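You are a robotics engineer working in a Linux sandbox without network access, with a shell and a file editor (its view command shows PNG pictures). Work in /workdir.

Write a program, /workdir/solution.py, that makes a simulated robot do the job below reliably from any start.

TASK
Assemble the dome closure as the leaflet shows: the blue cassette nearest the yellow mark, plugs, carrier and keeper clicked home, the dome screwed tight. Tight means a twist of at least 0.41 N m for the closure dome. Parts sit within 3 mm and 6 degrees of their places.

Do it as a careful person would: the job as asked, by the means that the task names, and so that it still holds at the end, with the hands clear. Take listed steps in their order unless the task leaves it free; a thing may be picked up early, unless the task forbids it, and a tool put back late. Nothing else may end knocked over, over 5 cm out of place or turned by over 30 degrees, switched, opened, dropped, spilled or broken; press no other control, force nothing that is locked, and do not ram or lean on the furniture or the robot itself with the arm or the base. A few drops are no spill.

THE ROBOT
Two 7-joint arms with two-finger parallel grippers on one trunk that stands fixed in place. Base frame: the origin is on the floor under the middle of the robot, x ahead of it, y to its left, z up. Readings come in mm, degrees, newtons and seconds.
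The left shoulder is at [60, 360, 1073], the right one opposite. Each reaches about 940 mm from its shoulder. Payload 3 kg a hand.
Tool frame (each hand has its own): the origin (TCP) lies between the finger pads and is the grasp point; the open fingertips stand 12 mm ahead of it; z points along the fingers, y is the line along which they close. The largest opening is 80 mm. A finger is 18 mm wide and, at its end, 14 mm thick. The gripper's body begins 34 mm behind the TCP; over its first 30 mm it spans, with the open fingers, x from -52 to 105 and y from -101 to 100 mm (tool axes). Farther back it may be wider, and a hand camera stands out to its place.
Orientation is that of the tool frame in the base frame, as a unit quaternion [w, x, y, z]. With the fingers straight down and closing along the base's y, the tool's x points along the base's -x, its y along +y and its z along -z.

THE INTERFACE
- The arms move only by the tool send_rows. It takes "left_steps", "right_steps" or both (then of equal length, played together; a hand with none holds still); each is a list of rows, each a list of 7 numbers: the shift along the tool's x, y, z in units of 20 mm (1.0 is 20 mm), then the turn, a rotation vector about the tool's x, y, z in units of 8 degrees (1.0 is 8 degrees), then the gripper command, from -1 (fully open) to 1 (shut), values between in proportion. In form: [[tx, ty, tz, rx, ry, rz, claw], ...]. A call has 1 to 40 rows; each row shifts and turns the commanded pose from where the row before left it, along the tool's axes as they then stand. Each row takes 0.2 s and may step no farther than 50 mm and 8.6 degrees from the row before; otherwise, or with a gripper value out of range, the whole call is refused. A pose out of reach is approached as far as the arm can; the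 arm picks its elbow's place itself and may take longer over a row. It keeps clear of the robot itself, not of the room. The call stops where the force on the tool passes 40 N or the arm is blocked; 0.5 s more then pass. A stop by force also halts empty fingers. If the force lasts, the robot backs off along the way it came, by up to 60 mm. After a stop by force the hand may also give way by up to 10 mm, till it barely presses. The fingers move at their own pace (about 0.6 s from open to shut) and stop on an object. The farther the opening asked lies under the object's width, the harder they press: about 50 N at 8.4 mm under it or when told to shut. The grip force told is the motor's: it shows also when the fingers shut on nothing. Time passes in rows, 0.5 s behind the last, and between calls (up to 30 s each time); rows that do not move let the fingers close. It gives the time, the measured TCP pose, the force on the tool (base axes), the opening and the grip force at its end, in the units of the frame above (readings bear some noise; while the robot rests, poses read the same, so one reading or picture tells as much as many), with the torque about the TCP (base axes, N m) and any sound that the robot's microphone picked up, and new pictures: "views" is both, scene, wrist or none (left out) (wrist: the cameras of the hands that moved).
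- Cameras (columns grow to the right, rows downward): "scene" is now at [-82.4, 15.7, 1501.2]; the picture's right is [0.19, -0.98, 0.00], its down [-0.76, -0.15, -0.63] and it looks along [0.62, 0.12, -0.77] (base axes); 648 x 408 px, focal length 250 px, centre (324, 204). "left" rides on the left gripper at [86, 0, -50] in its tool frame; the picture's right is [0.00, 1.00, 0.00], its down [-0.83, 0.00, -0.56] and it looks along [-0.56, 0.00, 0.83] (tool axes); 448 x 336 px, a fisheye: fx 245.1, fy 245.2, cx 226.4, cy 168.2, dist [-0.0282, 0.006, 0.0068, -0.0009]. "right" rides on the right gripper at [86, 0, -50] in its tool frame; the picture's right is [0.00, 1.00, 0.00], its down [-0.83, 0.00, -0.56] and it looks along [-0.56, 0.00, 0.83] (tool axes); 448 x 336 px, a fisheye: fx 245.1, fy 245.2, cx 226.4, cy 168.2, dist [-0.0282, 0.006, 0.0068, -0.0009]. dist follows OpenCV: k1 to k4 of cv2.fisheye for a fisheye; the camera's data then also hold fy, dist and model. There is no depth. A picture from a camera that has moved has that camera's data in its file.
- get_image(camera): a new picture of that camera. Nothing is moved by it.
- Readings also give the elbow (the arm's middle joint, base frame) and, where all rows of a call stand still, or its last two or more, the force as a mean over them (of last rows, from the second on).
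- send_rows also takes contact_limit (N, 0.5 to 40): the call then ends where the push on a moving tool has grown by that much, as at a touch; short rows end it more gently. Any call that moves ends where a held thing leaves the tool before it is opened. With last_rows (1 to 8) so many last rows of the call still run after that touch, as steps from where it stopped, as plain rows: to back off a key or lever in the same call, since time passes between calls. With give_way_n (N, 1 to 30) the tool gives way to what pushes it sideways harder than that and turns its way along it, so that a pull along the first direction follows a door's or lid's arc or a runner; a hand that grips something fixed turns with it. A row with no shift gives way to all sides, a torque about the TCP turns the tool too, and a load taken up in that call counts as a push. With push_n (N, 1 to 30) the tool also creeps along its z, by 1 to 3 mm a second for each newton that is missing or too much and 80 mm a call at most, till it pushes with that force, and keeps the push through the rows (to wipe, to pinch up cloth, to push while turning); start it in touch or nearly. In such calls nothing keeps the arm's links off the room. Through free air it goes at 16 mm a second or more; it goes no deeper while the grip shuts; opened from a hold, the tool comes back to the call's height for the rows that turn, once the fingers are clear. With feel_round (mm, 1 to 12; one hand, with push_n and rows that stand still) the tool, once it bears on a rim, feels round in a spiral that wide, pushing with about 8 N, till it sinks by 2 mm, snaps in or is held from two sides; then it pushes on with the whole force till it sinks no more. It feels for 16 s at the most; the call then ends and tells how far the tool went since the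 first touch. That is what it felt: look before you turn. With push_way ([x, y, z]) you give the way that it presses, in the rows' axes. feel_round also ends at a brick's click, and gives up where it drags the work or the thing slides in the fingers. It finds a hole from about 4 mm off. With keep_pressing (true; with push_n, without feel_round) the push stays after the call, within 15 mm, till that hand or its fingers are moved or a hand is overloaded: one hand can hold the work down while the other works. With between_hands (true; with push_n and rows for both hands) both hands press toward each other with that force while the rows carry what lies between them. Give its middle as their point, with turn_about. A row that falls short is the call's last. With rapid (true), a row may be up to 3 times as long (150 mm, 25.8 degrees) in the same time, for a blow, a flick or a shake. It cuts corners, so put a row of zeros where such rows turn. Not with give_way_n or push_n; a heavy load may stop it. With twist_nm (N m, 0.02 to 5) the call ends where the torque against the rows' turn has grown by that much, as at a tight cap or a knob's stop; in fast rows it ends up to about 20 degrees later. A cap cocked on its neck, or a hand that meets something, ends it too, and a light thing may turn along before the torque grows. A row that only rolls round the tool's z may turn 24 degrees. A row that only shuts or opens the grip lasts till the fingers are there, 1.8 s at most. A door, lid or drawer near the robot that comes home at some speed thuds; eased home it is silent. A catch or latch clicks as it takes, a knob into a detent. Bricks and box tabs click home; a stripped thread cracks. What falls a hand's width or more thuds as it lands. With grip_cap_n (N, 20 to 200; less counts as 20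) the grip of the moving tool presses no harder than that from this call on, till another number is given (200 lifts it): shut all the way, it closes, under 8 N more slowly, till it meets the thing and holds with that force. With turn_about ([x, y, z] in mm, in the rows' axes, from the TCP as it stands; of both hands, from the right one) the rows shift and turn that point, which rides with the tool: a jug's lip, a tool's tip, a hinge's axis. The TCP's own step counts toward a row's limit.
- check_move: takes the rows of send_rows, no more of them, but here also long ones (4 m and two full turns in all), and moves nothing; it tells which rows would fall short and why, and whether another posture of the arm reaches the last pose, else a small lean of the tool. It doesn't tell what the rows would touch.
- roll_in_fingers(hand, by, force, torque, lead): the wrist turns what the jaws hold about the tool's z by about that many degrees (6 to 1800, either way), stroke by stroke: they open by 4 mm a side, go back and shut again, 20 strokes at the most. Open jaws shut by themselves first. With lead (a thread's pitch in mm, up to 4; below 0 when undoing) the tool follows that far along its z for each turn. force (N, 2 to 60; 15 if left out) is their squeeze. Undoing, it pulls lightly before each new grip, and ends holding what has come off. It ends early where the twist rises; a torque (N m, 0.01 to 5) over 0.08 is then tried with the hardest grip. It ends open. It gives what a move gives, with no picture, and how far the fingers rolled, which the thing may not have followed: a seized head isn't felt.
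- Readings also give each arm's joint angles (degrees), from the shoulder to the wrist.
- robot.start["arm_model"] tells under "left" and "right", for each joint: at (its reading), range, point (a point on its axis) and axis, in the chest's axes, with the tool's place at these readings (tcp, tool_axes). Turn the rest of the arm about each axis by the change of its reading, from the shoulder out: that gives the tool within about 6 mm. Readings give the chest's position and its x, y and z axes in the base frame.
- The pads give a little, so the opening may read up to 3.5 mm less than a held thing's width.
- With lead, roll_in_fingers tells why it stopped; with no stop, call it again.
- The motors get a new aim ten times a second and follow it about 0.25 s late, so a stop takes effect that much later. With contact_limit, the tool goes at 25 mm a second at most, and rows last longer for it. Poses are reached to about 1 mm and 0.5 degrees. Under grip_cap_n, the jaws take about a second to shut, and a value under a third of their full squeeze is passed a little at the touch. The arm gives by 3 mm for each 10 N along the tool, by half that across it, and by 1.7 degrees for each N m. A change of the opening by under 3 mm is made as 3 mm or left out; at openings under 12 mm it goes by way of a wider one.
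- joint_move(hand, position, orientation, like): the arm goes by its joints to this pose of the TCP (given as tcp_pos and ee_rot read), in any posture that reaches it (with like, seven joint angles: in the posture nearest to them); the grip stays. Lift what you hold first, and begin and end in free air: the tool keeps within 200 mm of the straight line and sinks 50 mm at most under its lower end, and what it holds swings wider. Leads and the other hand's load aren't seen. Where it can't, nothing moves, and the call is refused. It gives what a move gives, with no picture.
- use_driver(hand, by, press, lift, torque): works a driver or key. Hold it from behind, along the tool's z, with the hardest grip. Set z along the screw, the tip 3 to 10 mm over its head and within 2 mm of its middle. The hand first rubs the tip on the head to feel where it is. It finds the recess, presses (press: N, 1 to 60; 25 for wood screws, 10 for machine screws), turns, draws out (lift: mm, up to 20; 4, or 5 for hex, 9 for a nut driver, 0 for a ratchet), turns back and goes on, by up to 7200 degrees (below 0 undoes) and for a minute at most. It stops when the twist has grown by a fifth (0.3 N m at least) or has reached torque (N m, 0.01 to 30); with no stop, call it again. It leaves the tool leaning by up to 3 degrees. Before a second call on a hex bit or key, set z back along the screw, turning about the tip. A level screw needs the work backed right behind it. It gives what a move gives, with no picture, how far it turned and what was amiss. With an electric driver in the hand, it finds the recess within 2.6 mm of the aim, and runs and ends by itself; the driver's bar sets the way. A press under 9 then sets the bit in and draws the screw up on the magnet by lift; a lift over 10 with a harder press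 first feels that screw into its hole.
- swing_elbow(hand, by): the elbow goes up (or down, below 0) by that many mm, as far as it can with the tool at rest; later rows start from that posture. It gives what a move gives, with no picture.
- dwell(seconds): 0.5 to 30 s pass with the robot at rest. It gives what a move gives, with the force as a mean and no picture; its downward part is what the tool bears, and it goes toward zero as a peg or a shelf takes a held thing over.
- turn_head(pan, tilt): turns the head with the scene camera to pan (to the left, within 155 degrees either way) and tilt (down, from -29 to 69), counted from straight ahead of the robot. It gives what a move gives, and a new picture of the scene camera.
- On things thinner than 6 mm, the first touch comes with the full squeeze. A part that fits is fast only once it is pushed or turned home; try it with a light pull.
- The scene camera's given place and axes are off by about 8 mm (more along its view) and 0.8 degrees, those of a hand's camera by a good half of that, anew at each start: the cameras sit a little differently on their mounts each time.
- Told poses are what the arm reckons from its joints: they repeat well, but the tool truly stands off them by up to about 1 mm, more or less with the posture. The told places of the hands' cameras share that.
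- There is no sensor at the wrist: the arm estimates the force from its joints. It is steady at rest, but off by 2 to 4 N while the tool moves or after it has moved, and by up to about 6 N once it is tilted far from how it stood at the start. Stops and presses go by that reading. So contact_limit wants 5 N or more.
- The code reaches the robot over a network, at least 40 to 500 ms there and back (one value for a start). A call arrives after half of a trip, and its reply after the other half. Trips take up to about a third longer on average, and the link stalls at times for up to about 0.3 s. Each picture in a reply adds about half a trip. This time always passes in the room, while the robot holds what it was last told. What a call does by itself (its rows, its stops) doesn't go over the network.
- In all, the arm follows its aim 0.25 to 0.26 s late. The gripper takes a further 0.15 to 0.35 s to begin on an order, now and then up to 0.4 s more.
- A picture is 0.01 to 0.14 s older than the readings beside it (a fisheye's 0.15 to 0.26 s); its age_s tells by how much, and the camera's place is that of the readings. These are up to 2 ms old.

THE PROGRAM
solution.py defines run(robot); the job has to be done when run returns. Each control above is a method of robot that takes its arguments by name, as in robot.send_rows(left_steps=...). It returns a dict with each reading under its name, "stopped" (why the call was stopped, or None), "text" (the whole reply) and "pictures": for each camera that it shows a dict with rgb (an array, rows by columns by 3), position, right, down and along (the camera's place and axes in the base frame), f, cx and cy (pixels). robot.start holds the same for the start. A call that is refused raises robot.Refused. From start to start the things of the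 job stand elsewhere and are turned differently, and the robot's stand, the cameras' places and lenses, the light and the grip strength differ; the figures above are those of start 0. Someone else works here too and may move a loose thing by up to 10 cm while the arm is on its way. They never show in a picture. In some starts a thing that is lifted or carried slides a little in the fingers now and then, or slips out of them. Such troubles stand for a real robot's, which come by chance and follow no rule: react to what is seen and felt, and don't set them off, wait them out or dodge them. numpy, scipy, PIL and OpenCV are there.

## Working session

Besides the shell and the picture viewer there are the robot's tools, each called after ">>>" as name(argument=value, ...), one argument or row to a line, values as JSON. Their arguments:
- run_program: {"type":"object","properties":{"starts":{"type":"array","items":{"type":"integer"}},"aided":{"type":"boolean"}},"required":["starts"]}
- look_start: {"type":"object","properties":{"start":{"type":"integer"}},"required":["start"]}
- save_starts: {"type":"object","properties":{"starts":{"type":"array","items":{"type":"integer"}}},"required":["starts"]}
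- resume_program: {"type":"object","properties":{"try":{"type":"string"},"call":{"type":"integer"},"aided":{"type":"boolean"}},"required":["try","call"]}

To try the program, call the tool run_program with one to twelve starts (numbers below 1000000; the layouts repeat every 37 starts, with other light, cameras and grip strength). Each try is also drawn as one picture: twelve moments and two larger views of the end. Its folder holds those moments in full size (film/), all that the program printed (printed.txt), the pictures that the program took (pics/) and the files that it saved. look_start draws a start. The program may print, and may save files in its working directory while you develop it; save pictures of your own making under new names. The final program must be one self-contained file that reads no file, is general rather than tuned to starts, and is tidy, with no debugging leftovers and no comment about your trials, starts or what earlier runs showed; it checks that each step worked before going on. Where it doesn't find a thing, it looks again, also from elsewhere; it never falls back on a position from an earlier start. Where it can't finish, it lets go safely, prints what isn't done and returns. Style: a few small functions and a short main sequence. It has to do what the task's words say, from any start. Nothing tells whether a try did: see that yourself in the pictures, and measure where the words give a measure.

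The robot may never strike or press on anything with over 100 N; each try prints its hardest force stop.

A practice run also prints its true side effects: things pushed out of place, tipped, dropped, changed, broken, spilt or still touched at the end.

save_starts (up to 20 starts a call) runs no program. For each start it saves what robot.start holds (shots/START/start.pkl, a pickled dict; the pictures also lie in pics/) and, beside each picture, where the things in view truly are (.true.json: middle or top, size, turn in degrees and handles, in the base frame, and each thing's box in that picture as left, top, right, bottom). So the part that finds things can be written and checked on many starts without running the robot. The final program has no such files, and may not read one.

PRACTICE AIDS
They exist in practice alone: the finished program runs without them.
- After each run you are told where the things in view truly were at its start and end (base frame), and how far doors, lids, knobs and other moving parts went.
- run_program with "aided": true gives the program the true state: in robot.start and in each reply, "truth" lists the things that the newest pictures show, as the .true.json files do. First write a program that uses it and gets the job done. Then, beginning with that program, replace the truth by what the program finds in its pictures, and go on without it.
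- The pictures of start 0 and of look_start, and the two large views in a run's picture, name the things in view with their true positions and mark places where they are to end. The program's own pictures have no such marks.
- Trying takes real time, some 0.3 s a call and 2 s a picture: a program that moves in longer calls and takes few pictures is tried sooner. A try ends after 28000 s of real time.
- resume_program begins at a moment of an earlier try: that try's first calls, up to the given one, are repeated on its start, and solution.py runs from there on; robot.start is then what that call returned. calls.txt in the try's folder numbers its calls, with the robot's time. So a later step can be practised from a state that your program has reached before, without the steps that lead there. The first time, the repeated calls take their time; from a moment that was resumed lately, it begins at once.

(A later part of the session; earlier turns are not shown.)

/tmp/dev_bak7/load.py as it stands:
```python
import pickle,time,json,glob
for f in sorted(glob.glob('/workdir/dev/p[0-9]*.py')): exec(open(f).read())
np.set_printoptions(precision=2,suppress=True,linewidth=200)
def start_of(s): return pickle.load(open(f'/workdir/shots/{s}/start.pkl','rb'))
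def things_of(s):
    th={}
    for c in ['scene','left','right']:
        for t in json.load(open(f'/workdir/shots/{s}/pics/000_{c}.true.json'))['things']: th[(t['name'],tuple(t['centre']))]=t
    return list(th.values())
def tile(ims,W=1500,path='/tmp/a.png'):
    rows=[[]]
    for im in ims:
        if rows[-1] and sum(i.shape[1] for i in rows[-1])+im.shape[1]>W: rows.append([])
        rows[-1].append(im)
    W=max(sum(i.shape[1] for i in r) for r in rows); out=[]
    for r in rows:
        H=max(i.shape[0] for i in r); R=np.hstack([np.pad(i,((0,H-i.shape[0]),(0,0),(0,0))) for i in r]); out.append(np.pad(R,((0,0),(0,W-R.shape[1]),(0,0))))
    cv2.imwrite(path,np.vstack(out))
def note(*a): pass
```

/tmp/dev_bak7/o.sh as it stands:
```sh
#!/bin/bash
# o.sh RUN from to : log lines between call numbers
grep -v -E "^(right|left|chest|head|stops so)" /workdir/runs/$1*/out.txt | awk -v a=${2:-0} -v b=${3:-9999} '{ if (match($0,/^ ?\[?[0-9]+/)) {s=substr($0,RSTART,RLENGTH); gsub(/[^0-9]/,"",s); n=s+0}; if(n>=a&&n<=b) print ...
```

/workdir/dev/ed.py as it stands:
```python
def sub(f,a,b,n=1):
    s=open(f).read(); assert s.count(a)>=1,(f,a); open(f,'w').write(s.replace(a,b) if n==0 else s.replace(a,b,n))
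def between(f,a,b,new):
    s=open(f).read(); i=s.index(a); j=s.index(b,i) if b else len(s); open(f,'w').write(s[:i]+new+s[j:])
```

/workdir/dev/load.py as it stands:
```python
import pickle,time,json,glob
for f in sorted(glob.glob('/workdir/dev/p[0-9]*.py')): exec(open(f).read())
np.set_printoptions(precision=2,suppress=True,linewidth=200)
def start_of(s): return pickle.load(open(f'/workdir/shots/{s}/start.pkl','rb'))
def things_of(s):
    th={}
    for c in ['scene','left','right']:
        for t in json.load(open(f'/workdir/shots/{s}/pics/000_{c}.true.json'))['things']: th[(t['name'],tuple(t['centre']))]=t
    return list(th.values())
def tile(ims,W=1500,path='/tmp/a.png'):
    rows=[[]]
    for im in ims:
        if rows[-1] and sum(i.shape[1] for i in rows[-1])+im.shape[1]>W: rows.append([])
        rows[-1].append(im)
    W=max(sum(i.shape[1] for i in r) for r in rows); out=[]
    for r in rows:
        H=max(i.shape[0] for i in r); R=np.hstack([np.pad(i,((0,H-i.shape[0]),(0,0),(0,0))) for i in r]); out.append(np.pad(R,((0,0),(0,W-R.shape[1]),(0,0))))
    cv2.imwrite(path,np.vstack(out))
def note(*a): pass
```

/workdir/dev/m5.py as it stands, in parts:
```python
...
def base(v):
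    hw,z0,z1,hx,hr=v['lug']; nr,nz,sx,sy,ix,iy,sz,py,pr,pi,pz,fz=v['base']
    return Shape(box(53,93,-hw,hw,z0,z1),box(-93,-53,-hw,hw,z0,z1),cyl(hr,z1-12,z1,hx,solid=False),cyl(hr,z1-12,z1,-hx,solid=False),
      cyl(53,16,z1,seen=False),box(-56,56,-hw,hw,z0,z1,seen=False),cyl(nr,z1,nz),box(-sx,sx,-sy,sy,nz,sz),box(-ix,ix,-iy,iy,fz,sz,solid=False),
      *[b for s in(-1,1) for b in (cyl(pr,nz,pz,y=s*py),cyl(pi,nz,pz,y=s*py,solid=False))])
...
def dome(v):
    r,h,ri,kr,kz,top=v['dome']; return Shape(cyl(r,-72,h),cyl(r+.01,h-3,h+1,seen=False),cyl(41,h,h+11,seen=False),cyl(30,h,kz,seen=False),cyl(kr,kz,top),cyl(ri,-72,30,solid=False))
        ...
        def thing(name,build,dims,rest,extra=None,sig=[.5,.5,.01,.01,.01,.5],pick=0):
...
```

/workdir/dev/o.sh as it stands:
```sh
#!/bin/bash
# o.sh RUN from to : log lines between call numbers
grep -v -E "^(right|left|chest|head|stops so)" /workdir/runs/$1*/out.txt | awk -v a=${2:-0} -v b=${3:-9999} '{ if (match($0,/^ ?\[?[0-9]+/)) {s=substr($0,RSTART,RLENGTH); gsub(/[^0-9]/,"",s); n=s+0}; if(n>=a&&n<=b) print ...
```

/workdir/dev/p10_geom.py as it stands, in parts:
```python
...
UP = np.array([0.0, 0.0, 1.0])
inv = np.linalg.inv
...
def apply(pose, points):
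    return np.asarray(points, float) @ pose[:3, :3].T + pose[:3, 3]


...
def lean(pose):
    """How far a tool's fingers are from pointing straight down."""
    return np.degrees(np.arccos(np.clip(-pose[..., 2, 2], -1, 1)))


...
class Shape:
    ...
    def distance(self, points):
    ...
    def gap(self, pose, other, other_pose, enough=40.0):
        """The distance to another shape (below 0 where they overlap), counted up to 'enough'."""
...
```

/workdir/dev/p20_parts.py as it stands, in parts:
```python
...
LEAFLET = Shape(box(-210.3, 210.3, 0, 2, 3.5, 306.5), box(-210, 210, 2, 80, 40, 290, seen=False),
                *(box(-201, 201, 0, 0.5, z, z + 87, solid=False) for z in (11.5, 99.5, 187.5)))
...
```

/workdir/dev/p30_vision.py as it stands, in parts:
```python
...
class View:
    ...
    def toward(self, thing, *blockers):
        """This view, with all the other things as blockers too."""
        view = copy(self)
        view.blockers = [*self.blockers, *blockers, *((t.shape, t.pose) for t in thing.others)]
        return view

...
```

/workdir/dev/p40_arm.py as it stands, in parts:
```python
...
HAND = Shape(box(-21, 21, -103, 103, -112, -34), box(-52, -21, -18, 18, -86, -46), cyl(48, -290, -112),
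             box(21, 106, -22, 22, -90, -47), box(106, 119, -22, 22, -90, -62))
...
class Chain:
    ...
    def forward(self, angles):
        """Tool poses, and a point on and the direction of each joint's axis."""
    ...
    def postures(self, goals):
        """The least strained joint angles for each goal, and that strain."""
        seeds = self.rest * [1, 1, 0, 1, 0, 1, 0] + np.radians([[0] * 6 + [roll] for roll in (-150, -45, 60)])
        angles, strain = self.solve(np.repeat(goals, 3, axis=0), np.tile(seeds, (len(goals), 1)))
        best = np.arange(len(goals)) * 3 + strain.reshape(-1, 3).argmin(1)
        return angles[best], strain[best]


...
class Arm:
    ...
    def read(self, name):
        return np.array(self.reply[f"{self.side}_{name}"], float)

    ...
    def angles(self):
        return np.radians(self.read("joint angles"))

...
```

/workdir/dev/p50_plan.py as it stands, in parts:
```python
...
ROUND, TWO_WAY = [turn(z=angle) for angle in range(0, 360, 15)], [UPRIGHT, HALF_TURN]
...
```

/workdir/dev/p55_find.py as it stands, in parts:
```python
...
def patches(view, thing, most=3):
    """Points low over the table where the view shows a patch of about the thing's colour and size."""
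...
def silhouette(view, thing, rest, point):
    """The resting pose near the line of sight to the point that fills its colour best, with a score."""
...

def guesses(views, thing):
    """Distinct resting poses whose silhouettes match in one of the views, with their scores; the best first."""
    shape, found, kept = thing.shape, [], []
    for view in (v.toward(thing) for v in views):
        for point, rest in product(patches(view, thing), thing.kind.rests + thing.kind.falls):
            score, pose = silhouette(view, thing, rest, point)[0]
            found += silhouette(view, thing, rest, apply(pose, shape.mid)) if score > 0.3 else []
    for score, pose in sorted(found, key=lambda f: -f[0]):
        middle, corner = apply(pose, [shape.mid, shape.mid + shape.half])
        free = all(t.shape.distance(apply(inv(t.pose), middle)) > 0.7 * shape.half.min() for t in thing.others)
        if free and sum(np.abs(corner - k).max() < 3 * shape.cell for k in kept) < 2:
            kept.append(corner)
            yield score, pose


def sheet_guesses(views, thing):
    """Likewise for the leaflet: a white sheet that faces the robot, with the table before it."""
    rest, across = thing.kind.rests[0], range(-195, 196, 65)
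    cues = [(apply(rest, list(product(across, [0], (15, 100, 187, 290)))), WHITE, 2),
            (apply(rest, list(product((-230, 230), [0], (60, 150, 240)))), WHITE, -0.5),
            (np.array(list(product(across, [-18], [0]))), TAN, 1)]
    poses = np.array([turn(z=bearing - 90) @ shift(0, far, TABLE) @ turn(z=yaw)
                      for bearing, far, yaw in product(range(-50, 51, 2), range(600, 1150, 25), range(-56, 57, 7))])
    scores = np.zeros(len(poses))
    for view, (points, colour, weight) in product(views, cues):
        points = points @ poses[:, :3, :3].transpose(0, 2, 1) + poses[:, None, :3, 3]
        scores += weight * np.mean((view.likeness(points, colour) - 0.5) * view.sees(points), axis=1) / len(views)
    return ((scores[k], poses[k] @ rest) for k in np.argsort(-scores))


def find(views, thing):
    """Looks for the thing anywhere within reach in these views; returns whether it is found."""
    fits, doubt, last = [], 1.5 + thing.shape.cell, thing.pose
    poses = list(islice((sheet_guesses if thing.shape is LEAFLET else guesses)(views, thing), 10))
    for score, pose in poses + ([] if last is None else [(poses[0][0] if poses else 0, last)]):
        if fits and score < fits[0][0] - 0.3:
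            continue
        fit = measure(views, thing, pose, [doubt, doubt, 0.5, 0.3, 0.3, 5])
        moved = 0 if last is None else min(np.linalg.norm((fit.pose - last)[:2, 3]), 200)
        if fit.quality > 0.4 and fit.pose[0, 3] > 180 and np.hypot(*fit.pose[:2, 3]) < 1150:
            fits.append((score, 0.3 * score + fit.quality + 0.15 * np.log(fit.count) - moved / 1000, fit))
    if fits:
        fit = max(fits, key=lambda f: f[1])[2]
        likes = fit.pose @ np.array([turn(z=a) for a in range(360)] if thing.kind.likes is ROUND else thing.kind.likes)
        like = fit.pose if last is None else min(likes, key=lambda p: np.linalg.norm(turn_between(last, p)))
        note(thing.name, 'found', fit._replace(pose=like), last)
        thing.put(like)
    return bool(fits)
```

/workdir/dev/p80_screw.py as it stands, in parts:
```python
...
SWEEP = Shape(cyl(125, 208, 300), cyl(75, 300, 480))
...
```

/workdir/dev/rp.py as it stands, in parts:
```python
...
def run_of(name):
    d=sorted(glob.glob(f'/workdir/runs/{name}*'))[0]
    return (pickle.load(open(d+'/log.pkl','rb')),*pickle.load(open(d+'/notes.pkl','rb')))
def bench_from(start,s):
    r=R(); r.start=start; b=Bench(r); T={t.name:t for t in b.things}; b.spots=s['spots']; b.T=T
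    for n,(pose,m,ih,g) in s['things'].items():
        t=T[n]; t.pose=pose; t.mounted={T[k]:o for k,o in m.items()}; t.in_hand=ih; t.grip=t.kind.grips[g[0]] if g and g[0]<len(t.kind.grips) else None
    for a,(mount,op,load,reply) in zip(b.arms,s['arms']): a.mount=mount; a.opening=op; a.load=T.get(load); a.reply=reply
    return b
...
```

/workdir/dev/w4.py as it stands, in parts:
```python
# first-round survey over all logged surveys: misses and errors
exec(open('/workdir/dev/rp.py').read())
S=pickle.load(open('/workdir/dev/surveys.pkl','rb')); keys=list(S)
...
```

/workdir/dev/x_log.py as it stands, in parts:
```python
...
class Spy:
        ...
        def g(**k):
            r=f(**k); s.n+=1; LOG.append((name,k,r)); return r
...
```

```bash
cd /workdir/dev; export OMP_NUM_THREADS=1 OPENBLAS_NUM_THREADS=1; pkill -f w4.py; cat > /tmp/e.py <<'EOF'
import sys; sys.path.insert(0,'/workdir/dev')
from ed import *
between('p55_find.py','def guesses(','def sheet_guesses','''def guesses(views, thing, rest):
    """Distinct poses in this rest whose silhouettes match in one of the views, with their scores; the best first."""
    shape, found, kept = thing.shape, [], []
    for view in views:
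        for point in patches(view, thing):
            score, pose = silhouette(view, thing, rest, point)[0]
            found += silhouette(view, thing, rest, apply(pose, shape.mid)) if score > 0.3 else []
    for score, pose in sorted(found, key=lambda f: -f[0]):
        middle, end = apply(pose, [shape.mid, shape.mid + shape.half * (UP if thing.kind.likes is ROUND else 1)])
        free = all(t.shape.distance(apply(inv(t.pose), middle)) > 0.7 * shape.half.min() for t in thing.others)
        if free and sum(np.abs(end - k).max() < 3 * shape.cell for k in kept) < 2:
            kept.append(end)
            yield score, pose


''')
sub('p55_find.py','def sheet_guesses(views, thing):','def sheet_guesses(views, thing, rest):')
sub('p55_find.py','rest, across = thing.kind.rests[0], range(-195, 196, 65)','across = range(-195, 196, 65)')
sub('p55_find.py','''    poses = list(islice((sheet_guesses if thing.shape is LEAFLET else guesses)(views, thing), 10))
''','''    guess, masked = sheet_guesses if thing.shape is LEAFLET else guesses, [view.toward(thing) for view in views]
    poses = sorted((pose for rest in thing.kind.rests + thing.kind.falls for pose in islice(guess(masked, thing, rest), 10)),
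                   key=lambda g: -g[0])
''')
EOF
python /tmp/e.py
(python w4.py "range(0,48,2)" > /tmp/b0.txt 2>&1 &); (python w4.py "range(1,48,2)" > /tmp/b1.txt 2>&1 &) ; ./o.sh 037_start68 560 760 190
```

```text
 571 dome tracked q0.83 n150 [-1.3 0.5 -0.3 -0.4 0.1 -0. ] E[-0. 0. -0.]
 574 dome tracked q0.75 n124 [-0.2 -0.1 0.6 0. 0. -0. ] E[-0. 0. 0.]
 577 dome held q0.47 n119 [0. 0.3 0.2 -0.3 -0.9 -0.1] E[-0. -0. 0.]
 577 dome loose q0.57 n105 [-1.3 0.3 1.6 0.1 0.1 -0.3] E[-1. -0. -0.]
 592 dome found q0.86 n183 [9.1 11.5 -0.2 -4.2 -0. 0. ] E[-1. 0. 1.]
 592 PLAN dome right [2] 0.4 direct
 599 CURVED right [300. -660.2 1129.8 0.2 -179.5 -0. ] [349.8 18.3 822.2 -164.7 -6. -68.2]
 608 dome tracked q0.58 n156 [0.3 -0.5 -0.4 -0.2 0. 0. ] E[-0. -0. 0.]
 611 dome tracked q0.61 n116 [-0.1 -0.2 0.1 0.1 0. -0. ] E[-0. -1. 0.]
 614 dome held q0.57 n117 [-0. 0.1 0. 0. 0.1 -0. ] E[0. -0. -0.]
 614 dome loose q0.58 n116 [-0.1 0.1 0.2 0. 0.3 -0. ] E[0. -0. -0.]
 622 dome held q0.44 n117 [0. 0.1 0. 0. 0. -0. ] E[1. -0. 0.]
 622 dome loose q0.46 n115 [-0.1 0. 0.5 -0.1 0.5 0.1] E[1. -1. 0.]
 624 dome held q0.44 n118 [0. 0.1 0.1 0. 0. -0. ] E[0. -1. 0.]
 624 dome loose q0.44 n116 [0. 0. 0.3 -0. 0.2 0. ] E[0. -1. 0.]
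[626] in (0, 0) [618.2 118.2 927.8] F[1. -2. 1.] w46.9 touch 
 626 off [0.6 -0.2 0.5 0.1 -0. -0.1]
 629 dome seated q0.57 n146 [0.2 -0.7 -0.1 -0.3 0.4 -0. ] E[1. -1. -0.]
 646 base tracked q0.61 n295 [-0.6 -0. -0. -0. -0. -0.5] E[0. -0. -0.]
 649 base tracked q0.55 n228 [0.2 -0.5 -0.1 0. -0. -0.1] E[0. -1. -0.]
 661 dome down q0.50 n197 [0.5 -0.8 0.4 -0.2 -0.1 -0. ] E[1. -1. 0.]
 661 base tracked q0.36 n382 [0.6 -0.7 0. -0. -0. 0.2] E[1. -1. -0.]
dome: the right arm falls short; trying again
[663] TROUBLE [584.4 39.4 760.2] F[0. -4. 1.] w22.1 
[663] TROUBLE [618.5 117.5 958.7] F[0. -2. 0.] w61.9 right hand out of reach, approached as far as the arm can: row 1 (row 1: the arm would meet the other arm; short by 5.0 mm and 0.0 degree
 690 base found q0.54 n355 [-0.5 1.3 0. -0. 0. 0.2] E[0. 1. -0.]
 706 base tracked q0.54 n301 [-0.3 -1.4 -0.1 -0. -0. -0.3] E[-0. -1. -1.]
 709 base tracked q0.43 n225 [0.2 -0.2 -0.1 -0. 0. -0. ] E[0. -1. -1.]
 719 dome down q0.43 n198 [-1.1 1.6 0.3 0.3 -0.1 -0. ] E[0. 1. -0.]
 719 base tracked q0.49 n406 [-0.7 1.1 0. -0. 0. -0.1] E[0. 0. -1.]
[721] rolled [616.8 117.6 917.5] F[-0. -0. 0.] w71.7 fingers rolled: 900.0 | strokes: 6
[722] rolled [616.8 117.3 915.7] F[0. -2. -0.] w71.7 fingers rolled: 141.0 | strokes: 3 | stopped: the twist at the wrist rose to the torque asked for
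 724 twist [-0.08 0.79]
 727 twist [-0.1 0.7]
 730 twist [0.15 0.26]
 733 twist [0.39 0.43]
 736 twist [0.46 -0.08]
 739 dome down q0.50 n198 [1.3 0.1 -0.8 -0.2 -0.1 0. ] E[1. 0. -1.]
The closure is assembled and its dome is tight.
```

```bash
cd /workdir/dev; for d in /workdir/runs/03[467]*; do echo "$(basename $d) $(grep twist $d/out.txt | grep -v rolled | sed -E 's/ *[0-9]+ twist //; s/ +/ /g' | tr -d '\n' | cut -c1-200)"; done; ./o.sh 037_start72 560 760 230 | grep -v "held\|loose"
```

```text
034_start39 [ 0.1 -0.2][ 0.05 -0.22][ 0.29 -0.35][ 0.49 -0.45][ 0.46 -0.58][ 0.65 -0.44][ 0.57 -0.75][ 0.72 -0.89][ 0.81 -0.96]
034_start40 [-0.12 0.01][-0.18 -0.11][-0.21 0.1 ][ 0.28 -0.3 ][ 0.42 -0.35][ 0.62 -0.38][ 0.56 -0.41][ 0.78 -0.3 ][ 0.43 -0.53][ 0.68 -0.69]
034_start43 [ 0.06 -0.57][ 0.05 -0.74][ 0.22 -0.59][ 0.53 -0.99][ 0.5 -0.84][ 0.73 -1.08][ 0.83 -1.22]
034_start52 [ 0.01 -0. ][0.06 0.02][ 0.24 -0.32][ 0.16 -0.22][ 0.46 -0.71][ 0.51 -0.64][ 0.22 -0.35][ 0.57 -0.81][ 0.56 -0.73][ 0.7 -0.81]
034_start53 [ 0.03 -0.2 ][0.02 0.08][ 0.15 -0.31][ 0.2 -0.18][ 0.47 -0.51][ 0.58 -0.82][ 0.64 -0.89][ 0.66 -0.92][ 1.15 -1.05]
034_start55 
034_start56 
034_start57 [ 0.22 -0.01][0.22 0. ][ 0.39 -0.2 ][ 0.57 -0.29][ 0.74 -0.52][ 0.93 -0.6 ][ 1.01 -0.67]
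034_start58 [ 0.16 -0.01][ 0.09 -0.08][ 0.24 -0.18][ 0.68 -0.42][ 0.66 -0.45][ 0.71 -0.61][ 0.97 -0.62]
034_start59 [0.05 0.22][-0.02 0.08][ 0.35 -0.04][ 0.41 -0.08][ 0.65 -0.13][ 0.72 -0.37][ 0.86 -0.51]
036_start55 [-0.02 0.2 ][0.09 0.22][0.29 0.06][ 0.5 -0.22][ 0.53 -0.07][ 0.68 -0.33][ 0.76 -0.33][ 0.93 -0.45]
036_start56 [ 0.03 -0.17][ 0.07 -0.38][ 0.16 -0.5 ][ 0.26 -0.54][ 0.56 -0.72][ 0.73 -0.99]
036_start60 [-0.17 -0.21][-0.13 -0.12][ 0.07 -0.42][ 0.32 -0.62][ 0.48 -0.71][ 0.58 -0.79][ 0.59 -0.87]
036_start61 [ 0.08 -0.15][ 0.45 -0.15][ 0.18 -0.4 ][ 0.48 -0.58][ 0.52 -0.71][ 0.55 -0.65][ 0.96 -0.74]
036_start62 [-0.28 0.06][-0.35 0.18][-0.08 0.07][-0.19 -0.14][-0.04 -0.42][ 0.28 -0.36][ 0.4 -0.63][ 0.58 -0.73]
036_start63 [0.4 0.35][0.39 0.46][0.36 0.26][0.57 0.2 ][0.83 0.08][ 0.96 -0.14][ 0.92 -0.13][ 0.96 -0.15][ 0.97 -0.24][ 1.07 -0.26][ 1.12 -0.32][ 1.18 -0.38]
036_start64 [-0.17 -0.47][-0.2 -0.36][ 0.09 -0.45][ 0.03 -0.7 ][ 0.36 -0.95][ 0.58 -0.86][ 0.66 -0.93][ 0.44 -1.02][ 0.49 -0.83][ 0.7 -1.19]
036_start65 [-0.04 -0.24][-0.04 -0.26][ 0.16 -0.48][ 0.4 -0.78][ 0.44 -0.86][ 0.66 -1.04]
036_start66 [0.11 0.2 ][0.11 0.47][ 0.24 -0.13][ 0.62 -0.16][ 0.56 -0.11][ 0.6 -0.34][ 0.91 -0.4 ][ 0.9 -0.23][ 1.16 -0.62]
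036_start70 [ 0.09 -0.18][ 0.22 -0.37][ 0.41 -0.51][ 0.31 -0.45][ 0.76 -0.56][ 0.82 -0.75][ 0.91 -0.79]
037_start43 [ 0.02 -0.7 ][-0.1 -0.61][ 0.27 -0.54][ 0.2 -0.91][ 0.68 -1.01][ 0.7 -1.09][ 0.67 -1.41][ 0.96 -1.28]
037_start47 [-0.04 0.15][0. 0.11][ 0.24 -0.21][ 0.38 -0.21][ 0.49 -0.4 ][ 0.69 -0.66]
037_start54 [-0.01 0.3 ][-0.05 -0.13][ 0.16 -0.31][ 0.28 -0.07][ 0.47 -0.54][ 0.55 -0.63]
037_start56 [0.13 0.01][ 0.26 -0.1 ][ 0.38 -0.17][ 0.47 -0.29][ 0.55 -0.35][ 0.87 -0.39][ 0.91 -0.78]
037_start67 
037_start68 [-0.08 0.79][-0.1 0.7][0.15 0.26][0.39 0.43][ 0.46 -0.08]
037_start69 [ 0.06 -0.47][ 0.09 -0.03][ 0. -0.38][ 0.3 -0.6][ 0.57 -0.76][ 0.57 -0.68][ 0.71 -0.91][ 0.9 -1.02][ 0.81 -1.16]
037_start71 [ 0.05 -0.05][ 0.05 -0.06][ 0.29 -0.31][ 0.52 -0.62][ 0.58 -0.62][ 0.73 -0.79]
037_start72 [0.03 0.12][0.08 0.01][ 0.22 -0.08][ 0.35 -0.33][ 0.55 -0.49][ 0.57 -0.74][ 0.83 -0.77]
037_start73 [-0.14 -0.09][-0.1 0.08][ 0.07 -0.13][ 0.15 -0.17][ 0.28 -0.34][ 0.65 -0.97]
 562 keeper tracked q0.63 n145 [-0.2 0.2 0.1 0. 0. 0.1] E[1. -0. -0.]
 571 base tracked q0.54 n793 [1.8 -0.1 -0. 0. 0. -0. ] E[1. -1. -0.]
 573 base tracked q0.57 n760 [0.2 0. -0. 0. 0. -0.2] E[2. -1. -0.]
[575] in (0, 0) [526.8 61.3 879.4] F[0. 1. 0.] w30.4 touch 
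 575 off [-0.2 -0.3 2. 0.2 -0.2 -0.2]
[576] push12 [527.1 61.3 879.1] F[-1. -0. 11.] w30.4 
[577] push22 [526.9 61.3 878.2] F[-5. -4. 20.] w30.4 heard: snap
 595 dome found q0.71 n179 [-0.7 0.4 -0.1 -0.2 0. -0. ] E[0. -1. -0.]
 595 PLAN dome left [4] 2.2 direct
 601 dome tracked q0.67 n62 [-0.7 1.3 0.7 -0.2 0. -0. ] E[-1. 0. 1.]
 604 dome tracked q0.66 n43 [0. -0. -0.1 -0. 0. -0. ] E[-1. 0. 1.]
[619] in (0, 0) [531.7 65.8 923.2] F[-1. 2. 2.] w46.7 touch 
 619 off [0.2 0.7 0.8 0.3 0.1 0.1]
 622 dome seated q0.76 n65 [-1.2 0.6 -2. 0.3 0.2 0. ] E[0. -0. -2.]
 629 base tracked q0.56 n299 [-2.7 0.1 0. -0. -0. 0. ] E[-1. -1. -0.]
 632 base tracked q0.52 n218 [0. -0.3 -0. -0. 0. 0.1] E[-1. -1. -0.]
 638 REFUSED right [481.5 -82.8 1084.8 109.4 -141.9 3.4] [526.6 60.5 1074.2 131.4 -122.9 0. ]
 643 dome down q0.54 n198 [1.1 -0.6 0.8 -0. -0.1 -0. ] E[1. -1. 0.]
 643 base tracked q0.48 n376 [1.2 -0.3 0. 0. -0. -0.9] E[1. -1. -0.]
[645] rolled [525.1 60.1 922.9] F[0. 2. -0.] w46.9 fingers rolled: 239.0 | strokes: 7 | stopped: the arm has no room for the strokes
[646] rolled [524.6 60.7 922.5] F[2. 0. -1.] w70.9 the right forearm leant on something, up to 6 N | stopped: the arm was blocked (arm near the other arm); the commanded pose is now the measured one | fingers rolled: 160.0 | strok
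[647] rolled [524.9 59.8 922.2] F[0. -1. -1.] w71.2 stopped: the arm was blocked (arm near the other arm); the commanded pose is now the measured one | fingers rolled: 0.0 | strokes: 0
[648] rolled [524.8 59.9 922.3] F[1. 0. 0.] w71.0 stopped: the arm was blocked (arm near the other arm); the commanded pose is now the measured one | fingers rolled: 0.0 | strokes: 0
dome: the dome doesn't come to a stop; trying again
[648] TROUBLE [467.7 -3.2 759.4] F[1. 1. 0.] w22.1 
[648] TROUBLE [524.8 59.9 922.3] F[1. 0. 0.] w71.0 stopped: the arm was blocked (arm near the other arm); the commanded pose is now the measured one | fingers rolled: 0.0 | strokes: 0
dome: stopped (left hand): the arm was blocked (arm near the other arm); the commanded pose is now the measured one; trying again
[651] TROUBLE [467.7 -3.2 759.4] F[1. 1. 0.] w22.1 
[651] TROUBLE [525. 59.7 954.4] F[-0. -0. -1.] w62.1 stopped (left hand): the arm was blocked (arm near the other arm); the commanded pose is now the measured one
 677 base found q0.53 n343 [-1.1 0.3 -0. -0. 0. 0.3] E[0. 0. -0.]
 683 base tracked q0.48 n290 [0.7 -0.3 0.1 -0. -0. 0.2] E[1. -0. -0.]
 686 base tracked q0.51 n220 [-0. 0.3 0.1 -0. -0. -0.3] E[1. 0. -0.]
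 697 dome down q0.54 n198 [0.1 -1.1 -2.1 0.1 -0. -0. ] E[1. -2. 1.]
 697 base tracked q0.60 n376 [0.3 -0.8 -0. 0. -0. -0.5] E[1. -2. -0.]
[699] rolled [525.8 59.8 916.6] F[-0. 1. -1.] w71.8 fingers rolled: 671.0 | strokes: 6 | stopped: the twist at the wrist rose to the torque asked for
 701 twist [0.03 0.12]
 704 twist [0.08 0.01]
 707 twist [0.22 -0.08]
 710 twist [0.35 -0.33]
 713 twist [0.55 -0.49]
 716 twist [0.57 -0.74]
 719 twist [0.83 -0.77]
 722 dome down q0.54 n198 [-0.3 0.2 -0.5 -0.1 0. 0. ] E[1. -1. 0.]
The closure is assembled and its dome is tight.
```

```bash
cd /workdir/dev; export OMP_NUM_THREADS=1 OPENBLAS_NUM_THREADS=1; cat > w5.py <<'EOF'
exec(open('/workdir/dev/rp.py').read())
np.set_printoptions(precision=0,suppress=True,linewidth=220)
def links(arm,angles):
    pose,P,_=arm.chain.forward(angles[None]); return pose[0],P[0]
for d in sorted(glob.glob('/workdir/runs/03[467]*')):
    name=d.split('/')[-1]; L,start,N=run_of(name); b=bench_from(start,N[-1][1]); last=-9
    for i,(n,k,r) in enumerate(L):
        met='other arm' in r['text'] or 'leant' in r['text']
        if n=='roll_in_fingers' or met:
            if i-last<6 and not met: continue
            last=i
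            for a in b.arms: a.reply=r
            (p0,P0),(p1,P1)=[links(a,a.angles) for a in b.arms]
            seg=lambda P,p:[np.linspace(P[1],P[3],15),np.linspace(P[3],P[4],15),np.linspace(P[4],P[6],5),np.linspace(P[6],apply(p,-50*UP),10)]
            D=np.array([[np.linalg.norm(x[:,None]-y,axis=2).min() for y in seg(P1,p1)] for x in seg(P0,p0)])
            j=np.unravel_index(D.argmin(),D.shape); nm='upper fore wrist hand'.split()
            D2=D.copy(); D2[3,3]=999; j2=np.unravel_index(D2.argmin(),D.shape)
            print(name,i+1,n[:5],k.get('hand','')[:1],'MET' if met else '   ',f'hands {D[3,3]:.0f}',f'L{nm[j2[0]]}-R{nm[j2[1]]} {D2.min():.0f}', 'lean',round(float(lean(p0))),round(float(lean(p1))),np.degrees(b.arms[0].angles) if met else '',np.degrees(b.arms[1].angles) if met else '')
EOF
python w5.py; cat /tmp/b0.txt /tmp/b1.txt | sort
```

```text
034_start39 623 roll_ r     hands 218 Lwrist-Rhand 206 lean 55 1  
034_start40 459 roll_ l     hands 213 Lhand-Rwrist 202 lean 1 50  
034_start43 599 roll_ l     hands 220 Lhand-Rwrist 207 lean 0 55  
034_start52 552 roll_ l     hands 217 Lhand-Rwrist 202 lean 1 55  
034_start53 562 roll_ r     hands 218 Lwrist-Rhand 204 lean 55 0  
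034_start57 476 roll_ r     hands 219 Lfore-Rfore 197 lean 55 0  
034_start58 490 roll_ l     hands 215 Lhand-Rwrist 200 lean 1 50  
034_start59 483 roll_ l     hands 213 Lhand-Rwrist 194 lean 0 50  
036_start55 523 roll_ l     hands 214 Lhand-Rwrist 203 lean 0 50  
036_start56 510 send_  MET hands 336 Lwrist-Rupper 227 lean 1 0 [ 32.  80.  88.  67. -80.  92. -79.] [-53. -31.   2. 141.   1.  71. -52.]
036_start56 511 send_  MET hands 335 Lwrist-Rupper 225 lean 0 0 [ 32.  80.  88.  67. -80.  92. -79.] [-53. -31.   2. 141.   1.  71. -52.]
036_start56 543 send_  MET hands 334 Lwrist-Rupper 229 lean 1 0 [ 33.  72.  77.  67. -70.  86. -49.] [-53. -31.   2. 140.   1.  71. -52.]
036_start56 544 send_  MET hands 334 Lwrist-Rupper 229 lean 1 0 [ 33.  72.  77.  67. -70.  86. -49.] [-53. -31.   2. 140.   1.  71. -52.]
036_start56 581 send_  MET hands 335 Lwrist-Rupper 233 lean 1 0 [  34.   84.   91.   64.  -84.   95. -107.] [-53. -32.   2. 141.   1.  70. -52.]
036_start56 582 send_  MET hands 335 Lwrist-Rupper 232 lean 1 0 [  34.   84.   91.   64.  -84.   95. -107.] [-53. -32.   2. 141.   1.  70. -52.]
036_start56 583 send_  MET hands 335 Lwrist-Rupper 232 lean 1 0 [  34.   84.   91.   64.  -84.   95. -107.] [-53. -32.   2. 141.   1.  70. -52.]
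036_start56 584 send_  MET hands 335 Lwrist-Rupper 232 lean 1 0 [  34.   84.   91.   64.  -84.   95. -107.] [-53. -32.   2. 141.   1.  70. -52.]
036_start56 616 send_  MET hands 327 Lwrist-Rupper 233 lean 1 0 [ 35.  74.  79.  63. -72.  88. -21.] [-53. -31.   2. 141.   1.  71. -52.]
036_start56 617 send_  MET hands 327 Lwrist-Rupper 233 lean 1 0 [ 35.  74.  79.  63. -72.  88. -21.] [-53. -31.   2. 141.   1.  71. -52.]
036_start56 642 send_  MET hands 313 Lwrist-Rupper 253 lean 0 0 [ 44.  69.  61.  52. -55.  83.  -5.] [-53. -31.   2. 141.   1.  71. -52.]
036_start56 643 send_  MET hands 313 Lwrist-Rupper 252 lean 0 0 [ 44.  69.  61.  52. -55.  82.  -5.] [-53. -31.   2. 141.   1.  71. -52.]
036_start56 777 send_  MET hands 218 Lwrist-Rhand 211 lean 32 0 [ 56.  51.  -4.  94.  76.  15. -92.] [ 10.  -1.   1. 137.   0.  44. -34.]
036_start56 883 roll_ l     hands 221 Lhand-Rwrist 202 lean 1 55  
036_start60 547 send_  MET hands 806 Lupper-Rfore 618 lean 0 29 [-44. -31.  -6. 140.  -4.  71. -48.] [ 29.  64.   4.  64. -42.  43. -61.]
036_start60 548 send_  MET hands 805 Lupper-Rfore 618 lean 0 29 [-44. -31.  -6. 140.  -4.  71. -48.] [ 29.  64.   4.  64. -42.  43. -61.]
036_start60 549 send_  MET hands 807 Lupper-Rfore 619 lean 0 29 [-44. -31.  -6. 140.  -4.  71. -48.] [ 29.  64.   4.  64. -42.  43. -61.]
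036_start60 550 send_  MET hands 792 Lupper-Rfore 618 lean 0 29 [-44. -31.  -6. 140.  -4.  71. -48.] [ 29.  59.   5.  67. -41.  46. -63.]
036_start60 597 roll_ r     hands 223 Lfore-Rfore 188 lean 55 1  
036_start61 546 roll_ l     hands 185 Lhand-Rwrist 185 lean 0 32  
036_start62 590 roll_ r     hands 218 Lwrist-Rhand 205 lean 55 0  
036_start63 523 roll_ l     hands 212 Lwrist-Rfore 193 lean 1 49  
036_start64 507 roll_ l     hands 214 Lhand-Rwrist 200 lean 0 50  
036_start65 595 roll_ l     hands 215 Lhand-Rwrist 209 lean 0 50  
036_start66 486 roll_ l     hands 218 Lhand-Rwrist 205 lean 0 55  
036_start70 486 roll_ l     hands 212 Lhand-Rwrist 193 lean 0 50  
037_start43 605 roll_ l     hands 218 Lhand-Rwrist 207 lean 0 55  
037_start47 644 roll_ r     hands 224 Lfore-Rfore 202 lean 55 0  
037_start54 483 roll_ l     hands 214 Lhand-Rwrist 201 lean 0 50  
037_start56 569 send_  MET hands 212 Lwrist-Rhand 207 lean 32 0 [ 57.  51.  -4.  94.  75.  13. -89.] [ 10.   0.   0. 137.   0.  43. -37.]
037_start56 570 send_  MET hands 212 Lwrist-Rhand 207 lean 32 0 [ 57.  51.  -4.  94.  75.  13. -89.] [ 10.   0.   0. 137.   0.  43. -37.]
037_start56 624 roll_ r     hands 215 Lwrist-Rhand 197 lean 50 0  
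037_start68 662 send_  MET hands 246 Lfore-Rfore 178 lean 50 0 [ 36.  52.   9.  92. -57.  73. -34.] [ -3.  78.  88.  72. -78.  92. -14.]
037_start68 663 send_  MET hands 245 Lfore-Rfore 178 lean 50 0 [ 36.  52.   9.  92. -57.  73. -34.] [ -3.  78.  88.  72. -78.  92. -14.]
037_start68 721 roll_ l     hands 215 Lhand-Rwrist 196 lean 0 50  
037_start69 503 roll_ r     hands 214 Lwrist-Rhand 189 lean 50 0  
037_start71 518 roll_ l     hands 212 Lhand-Rwrist 213 lean 1 50  
037_start72 645 roll_ r     hands 220 Lfore-Rwrist 182 lean 50 1  
037_start72 646 roll_ r MET hands 218 Lfore-Rwrist 179 lean 50 1 [ 36.  43.  20. 112. -71.  70. -26.] [ -16.   51.   70.  105.  -54.   66. -118.]
037_start72 647 roll_ r MET hands 219 Lfore-Rwrist 180 lean 50 1 [ 36.  43.  20. 112. -71.  70. -26.] [ -16.   51.   70.  105.  -53.   66. -116.]
037_start72 648 roll_ r MET hands 218 Lfore-Rwrist 180 lean 50 1 [ 36.  43.  20. 112. -71.  70. -26.] [ -16.   51.   69.  105.  -53.   65. -116.]
037_start72 649 send_  MET hands 231 Lfore-Rwrist 186 lean 50 1 [ 36.  43.  20. 112. -71.  70. -26.] [ -18.   54.   74.  104.  -56.   70. -115.]
037_start72 651 joint r MET hands 243 Lfore-Rwrist 190 lean 50 1 [ 36.  43.  20. 112. -71.  70. -26.] [ -19.   56.   78.  104.  -58.   73. -114.]
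037_start72 699 roll_ r     hands 213 Lfore-Rhand 197 lean 50 0  
037_start73 502 roll_ l     hands 186 Lhand-Rwrist 186 lean 1 32  
030_start37 36s
030_start38 33s
```

```bash
cd /workdir/dev; export OMP_NUM_THREADS=1 OPENBLAS_NUM_THREADS=1; cat cl.py; python cl.py 037_start68 636 664 j | cut -c1-210; python cl.py 037_start72 632 646 j | cut -c1-210
```

```text
# cl.py RUN from to : calls
exec(open('/workdir/dev/rp.py').read())
L,start,N=run_of(sys.argv[1])
for c in range(int(sys.argv[2]),int(sys.argv[3])+1):
    n,k,r=L[c-1]; s='left' if 'left_steps' in k else 'right' if 'right_steps' in k else k.get('hand','left')
    T=np.eye(4); T[:3,:3]=Rotation.from_quat(np.roll(r[s+'_ee_rot'],-1)).as_matrix()
    print(c,n[:5],s[0],len(k.get(s+'_steps',[])),np.int32(r[s+'_tcp_pos']),'z',T[:3,2].round(1),'F',np.int32(r[s+'_contact_force']),'w',r[s+'_width'],{a:b for a,b in k.items() if a in('contact_limit','push_n','by')} or '',(r['stopped'] or '')[:70].replace('stopped in ',''),r.get('heard') or '', np.int32(r[s+'_joint angles']) if len(sys.argv)>4 else '')
636 joint r 0 [ 299 -659 1130] z [-0.  0. -1.] F [ 0 -2  1] w 57.8    [-38 -31 -11 140  -6  71 -46]
637 send_ r 1 [ 300 -659 1129] z [ 0. -0. -1.] F [ 0 -1  1] w 57.8 {'contact_limit': 12}   [-38 -32 -10 140  -6  70 -45]
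638 send_ l 1 [ 300  659 1130] z [-0.  0. -1.] F [0 0 0] w 79.9    [-48 -31  -2 140  -1  70 -49]
639 joint l 0 [ 354  528 1062] z [-0.2  0.1 -1. ] F [0 0 0] w 79.9    [-14 -32  -9 150 -15  71 -35]
640 joint l 0 [408 397 995] z [-0.3  0.3 -0.9] F [1 0 0] w 79.9    [  9 -18  -6 148 -20  68 -27]
641 joint l 0 [462 265 987] z [-0.2  0.5 -0.8] F [1 0 0] w 79.9    [ 18  -2   4 133 -24  75 -28]
642 joint l 0 [516 134 964] z [ 0.   0.7 -0.7] F [ 2 -2  0] w 79.9    [ 19  17  19 114 -37  83 -31]
643 joint l 0 [570   3 897] z [ 0.3  0.7 -0.6] F [ 0 -1  1] w 79.9    [ 36  39  13  92 -51  83 -40]
644 send_ l 8 [572   4 791] z [ 0.3  0.7 -0.6] F [-1 -3  2] w 79.9 {'contact_limit': 12}   [ 37  50  11  88 -54  78 -35]
645 send_ l 1 [572   4 791] z [ 0.3  0.7 -0.6] F [-1 -3  2] w 42.2    [ 37  50  11  88 -54  78 -35]
646 send_ l 1 [572   4 791] z [ 0.3  0.7 -0.6] F [-1 -3  2] w 42.2    [ 37  50  11  88 -54  78 -35]
647 send_ l 3 [576  21 775] z [ 0.3  0.7 -0.6] F [ 0 -4  1] w 42.2 {'contact_limit': 15}   [ 36  50  10  91 -55  75 -34]
648 send_ l 5 [584  39 760] z [ 0.3  0.7 -0.6] F [ 0 -4  1] w 42.2 {'contact_limit': 12}   [ 35  51   9  91 -56  73 -34]
649 send_ l 1 [584  39 760] z [ 0.3  0.7 -0.6] F [ 0 -4  1] w 42.2    [ 35  51   9  91 -56  73 -34]
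650 send_ l 1 [584  39 760] z [ 0.3  0.7 -0.6] F [ 0 -4  1] w 22.1    [ 35  51   9  91 -56  73 -34]
651 send_ r 1 [ 300 -659 1130] z [ 0. -0. -1.] F [ 0 -1 -1] w 57.8    [-38 -32 -10 140  -6  70 -45]
652 joint r 0 [ 352 -530 1120] z [-0. -0. -1.] F [-1  0  0] w 57.8    [-29 -40   0 148  -1  71 -41]
653 joint r 0 [ 405 -400 1111] z [-0.  -0.1 -1. ] F [ 0 -2  0] w 57.8    [ -5 -37   0 147  -3  70 -30]
654 joint r 0 [ 458 -271 1102] z [ 0.  -0.1 -1. ] F [-1 -1  0] w 57.8    [ 11 -25   2 139  -2  66 -26]
655 joint r 0 [ 512 -140 1092] z [ 0.  -0.1 -1. ] F [-1 -1  0] w 57.8    [ 31  -8  -3 124  -4  64 -25]
656 joint r 0 [ 565  -12 1083] z [ 0. -0. -1.] F [ 0 -1  0] w 57.8    [ 22  11  13 102  -4  67 -31]
657 joint r 0 [ 617  117 1074] z [-0.  0. -1.] F [ 0 -2 -1] w 57.8    [ 39  36   1  65   0  78 -41]
658 send_ r 1 [ 618  117 1075] z [-0. -0. -1.] F [ 0 -1 -1] w 57.8 {'contact_limit': 12}   [ 39  36   1  64  -1  79 -41]
659 send_ r 5 [618 117 973] z [ 0.  0. -1.] F [-1 -1  0] w 57.8    [  0  61  68  72 -55  80 -18]
660 send_ r 1 [618 118 973] z [ 0.  0. -1.] F [-1 -1  0] w 61.9    [  0  61  68  72 -55  80 -18]
661 send_ r 1 [618 118 973] z [ 0.  0. -1.] F [-1 -1  0] w 61.9    [  0  61  68  72 -55  80 -18]
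662 send_ r 10 [618 117 958] z [ 0.  0. -1.] F [ 0 -1  0] w 61.9 {'contact_limit': 10}   [ -2  77  87  71 -77  91 -13]
663 send_ r 7 [618 117 958] z [ 0.  0. -1.] F [ 0 -1  0] w 61.9 {'contact_limit': 10}   [ -2  77  87  71 -77  91 -13]
664 send_ r 4 [ 617  117 1008] z [-0.  0. -1.] F [ 1 -2  0] w 61.9    [ -1  73  89  68 -74  94 -15]
632 send_ l 1 [467  -3 759] z [ 0.5  0.6 -0.6] F [0 0 0] w 41.8    [ 35  43  19 111 -70  69 -25]
633 send_ l 1 [467  -3 759] z [ 0.5  0.6 -0.6] F [1 0 0] w 22.1    [ 35  43  19 111 -70  69 -25]
634 send_ r 1 [ 300 -660 1130] z [-0. -0. -1.] F [0 1 0] w 41.4    [-40 -31  -9 140  -5  71 -46]
635 joint r 0 [ 345 -515 1118] z [-0. -0. -1.] F [ 0  0 -1] w 41.4    [-27 -42   0 150  -2  72 -45]
636 joint r 0 [ 390 -371 1107] z [-0.  -0.1 -1. ] F [ 0 -1  0] w 41.4    [  0 -41   0 150  -3  71 -36]
637 joint r 0 [ 436 -226 1096] z [ 0. -0. -1.] F [ 0 -1 -1] w 41.4    [ 22 -26  -1 141  -3  66 -33]
638 joint r 0 [ 481  -82 1084] z [ 0. -0. -1.] F [ 0 -1  0] w 41.4    [ 30  -7   3 125  -1  63 -40]
639 send_ r 7 [ 526   60 1075] z [ 0.  0. -1.] F [ 0  0 -1] w 41.4 {'contact_limit': 15}   [  6  16  39 100 -11  66 -44]
640 send_ r 1 [ 527   59 1074] z [-0.  0. -1.] F [0 0 0] w 41.4 {'contact_limit': 12}   [  6  17  39  99 -11  67 -44]
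641 send_ r 5 [526  59 974] z [-0. -0. -1.] F [0 0 1] w 41.4    [-20  59  83 102 -61  78 -16]
642 send_ r 1 [526  59 974] z [-0. -0. -1.] F [0 0 0] w 62.4    [-20  59  83 102 -61  78 -16]
643 send_ r 1 [526  59 974] z [-0. -0. -1.] F [0 0 0] w 62.4    [-20  59  83 102 -61  78 -16]
644 send_ r 10 [525  60 924] z [-0. -0. -1.] F [-1  1  0] w 62.4 {'contact_limit': 10}   [-19  63  79 104 -66  75 -14]
645 roll_ r 0 [525  60 922] z [-0. -0. -1.] F [0 1 0] w 46.9 {'by': 900} the arm has no room for the strokes  [ -16   53   72  104  -56   67 -114]
646 roll_ r 0 [524  60 922] z [-0. -0. -1.] F [ 1  0 -1] w 70.9 {'by': 900} the arm was blocked (arm near the other arm); the commanded pose is no  [ -15   51   69  105  -53   65 -117]
```

```bash
cd /workdir/dev; export OMP_NUM_THREADS=1 OPENBLAS_NUM_THREADS=1; cat > w6.py <<'EOF'
exec(open('/workdir/dev/rp.py').read())
np.set_printoptions(precision=0,suppress=True,linewidth=220)
rows=[]
for d in sorted(glob.glob('/workdir/runs/03[467]*')):
    name=d.split('/')[-1]; L,start,N=run_of(name)
    for rec,s in N:
        if not isinstance(rec,str) and rec[1]=='down' and L[s['n']-2][0]=='send_rows' and not any(L[j][0]=='dwell' for j in range(s['n']-6,s['n'])):
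            b=bench_from(start,s); c=s['n']; side=list(L[c-1][2]['pictures'])[0]
            nxt=[x for x in L[c:c+3]]; ok=any(x[0]=='roll_in_fingers' for x in nxt); r=L[c][2]
            for a in b.arms: a.reply=r
            t=b.arms[side=='right']; h=b.arms[side!='right']
            at=t.chain.postures(t.pose[None])[0]; ah=h.chain.postures(h.pose[None])[0]
            seg=lambda P:[np.linspace(P[1],P[3],15),np.linspace(P[3],P[4],15)]
            def dist(ah,at):
                A,B=seg(h.chain.forward(ah)[1][0]),seg(t.chain.forward(at)[1][0])
                return min(np.linalg.norm(x[:,None]-y,axis=2).min() for x in A for y in B)
            fa=np.linspace(*h.chain.forward(ah)[1][0,3:5],20)
            bad=any('other arm' in x[2]['text'] or 'no room' in x[2]['text'] for x in L[c:c+4])
            rows.append((dist(ah,at),f"{name} {c} turner {side[0]} {'BAD' if bad else '   '} planned {dist(ah,at):.0f} realholder {dist(h.angles[None],at):.0f} real {dist(h.angles[None],t.angles[None]):.0f} axis {np.hypot(*(fa-b.dome.middle)[:,:2].T).min():.0f} sweep {HAND.gap(h.pose,SWEEP,b.base.pose):.0f} q3 {np.degrees(at[0,2]):.0f}->{np.degrees(t.angles[2]):.0f} hq3 {np.degrees(ah[0,2]):.0f}->{np.degrees(h.angles[2]):.0f} lean {lean(h.pose):.0f} base {b.base.pose[:2,3]} lug {(h.pose-b.base.pose)[:2,3]}"))
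for _,t in sorted(rows): print(t)
EOF
python w6.py; cat /tmp/b0.txt /tmp/b1.txt | sort
```

```text
037_start72 643 turner r BAD planned 153 realholder 149 real 197 axis 196 sweep 39 q3 4->80 hq3 12->20 lean 50 base [524.  60.] lug [-56. -64.]
037_start68 661 turner r BAD planned 157 realholder 155 real 178 axis 202 sweep 38 q3 -0->88 hq3 5->9 lean 50 base [617. 117.] lug [-33. -78.]
036_start60 595 turner r     planned 171 realholder 169 real 186 axis 219 sweep 39 q3 2->30 hq3 7->12 lean 55 base [594.  64.] lug [-57. -65.]
037_start47 642 turner r     planned 182 realholder 181 real 185 axis 210 sweep 39 q3 3->9 hq3 5->4 lean 55 base [593. 146.] lug [-74. -42.]
037_start69 501 turner r     planned 194 realholder 194 real 204 axis 192 sweep 39 q3 9->32 hq3 8->9 lean 50 base [471.  44.] lug [-82. -21.]
036_start63 521 turner l     planned 198 realholder 193 real 193 axis 204 sweep 39 q3 6->5 hq3 1->11 lean 49 base [522.  70.] lug [-73.  44.]
034_start57 474 turner r     planned 200 realholder 200 real 199 axis 219 sweep 39 q3 2->1 hq3 2->3 lean 55 base [643.  45.] lug [-72. -47.]
034_start53 560 turner r     planned 212 realholder 212 real 211 axis 208 sweep 38 q3 5->3 hq3 2->3 lean 55 base [543.  71.] lug [-84. -15.]
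036_start64 505 turner l     planned 214 realholder 212 real 211 axis 208 sweep 39 q3 4->3 hq3 2->7 lean 50 base [587.  54.] lug [-80.  32.]
036_start55 521 turner l     planned 220 realholder 224 real 223 axis 210 sweep 39 q3 3->1 hq3 1->-8 lean 50 base [578.  96.] lug [-81.  27.]
034_start52 550 turner l     planned 224 realholder 224 real 223 axis 208 sweep 39 q3 4->0 hq3 3->4 lean 55 base [509.  -1.] lug [-86.   2.]
034_start59 481 turner l     planned 227 realholder 228 real 231 axis 198 sweep 39 q3 3->10 hq3 1->7 lean 50 base [552.  66.] lug [-85.  -5.]
036_start70 484 turner l     planned 227 realholder 227 real 225 axis 199 sweep 39 q3 6->0 hq3 -9->-7 lean 50 base [570.  62.] lug [-85.  -0.]
036_start66 484 turner l     planned 228 realholder 228 real 226 axis 210 sweep 39 q3 6->2 hq3 2->2 lean 55 base [562.  -5.] lug [-85.   3.]
037_start71 516 turner l     planned 242 realholder 242 real 243 axis 235 sweep 38 q3 -1->2 hq3 -6->-6 lean 50 base [732.  89.] lug [-65.  55.]
037_start73 500 turner l     planned 258 realholder 261 real 259 axis 235 sweep 19 q3 2->-1 hq3 -39->-41 lean 32 base [709.  35.] lug [-80.  30.]
037_start56 622 turner r     planned 265 realholder 263 real 264 axis 204 sweep 39 q3 2->-2 hq3 8->14 lean 50 base [ 543. -272.] lug [-24.  82.]
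037_start68 719 turner l     planned 270 realholder 270 real 270 axis 199 sweep 39 q3 2->2 hq3 9->10 lean 50 base [617. 116.] lug [-34. -78.]
037_start72 697 turner r     planned 273 realholder 278 real 278 axis 194 sweep 39 q3 4->4 hq3 1->4 lean 50 base [525.  60.] lug [57. 64.]
036_start56 881 turner l     planned 286 realholder 280 real 280 axis 203 sweep 39 q3 2->4 hq3 6->1 lean 54 base [ 370. -162.] lug [ -0. -85.]
037_start54 481 turner l     planned 292 realholder 292 real 291 axis 208 sweep 38 q3 3->1 hq3 8->9 lean 50 base [648.  23.] lug [-15. -85.]
034_start58 488 turner l     planned 295 realholder 297 real 295 axis 204 sweep 39 q3 3->0 hq3 5->8 lean 50 base [577.   6.] lug [  2. -86.]
037_start56 568 turner r BAD planned 295 realholder 292 real 292 axis 216 sweep 18 q3 -2->0 hq3 2->-4 lean 32 base [ 543. -272.] lug [-24.  82.]
034_start40 457 turner l     planned 298 realholder 300 real 298 axis 212 sweep 38 q3 3->1 hq3 6->10 lean 50 base [623. 103.] lug [ -3. -86.]
034_start39 621 turner r     planned 301 realholder 306 real 306 axis 211 sweep 39 q3 1->0 hq3 6->12 lean 55 base [510.  -1.] lug [ 1. 85.]
036_start56 776 turner r BAD planned 301 realholder 297 real 297 axis 215 sweep 19 q3 -2->1 hq3 3->-4 lean 32 base [ 544. -270.] lug [-21.  83.]
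034_start43 597 turner l     planned 302 realholder 303 real 302 axis 210 sweep 39 q3 5->2 hq3 6->8 lean 55 base [532. -19.] lug [  1. -85.]
037_start43 603 turner l     planned 303 realholder 304 real 303 axis 212 sweep 39 q3 5->2 hq3 6->7 lean 55 base [530. -19.] lug [  1. -86.]
036_start62 588 turner r     planned 304 realholder 314 real 313 axis 210 sweep 38 q3 4->0 hq3 8->23 lean 55 base [510. -19.] lug [-0. 85.]
036_start61 544 turner l     planned 317 realholder 319 real 318 axis 268 sweep 19 q3 3->1 hq3 -21->-19 lean 32 base [676. 171.] lug [-76. -39.]
036_start65 593 turner l     planned 325 realholder 327 real 326 axis 219 sweep 39 q3 4->1 hq3 2->6 lean 50 base [601. 102.] lug [ 57. -64.]
030_start37 36s
030_start38 33s
030_start41 26s
030_start42 36s
```

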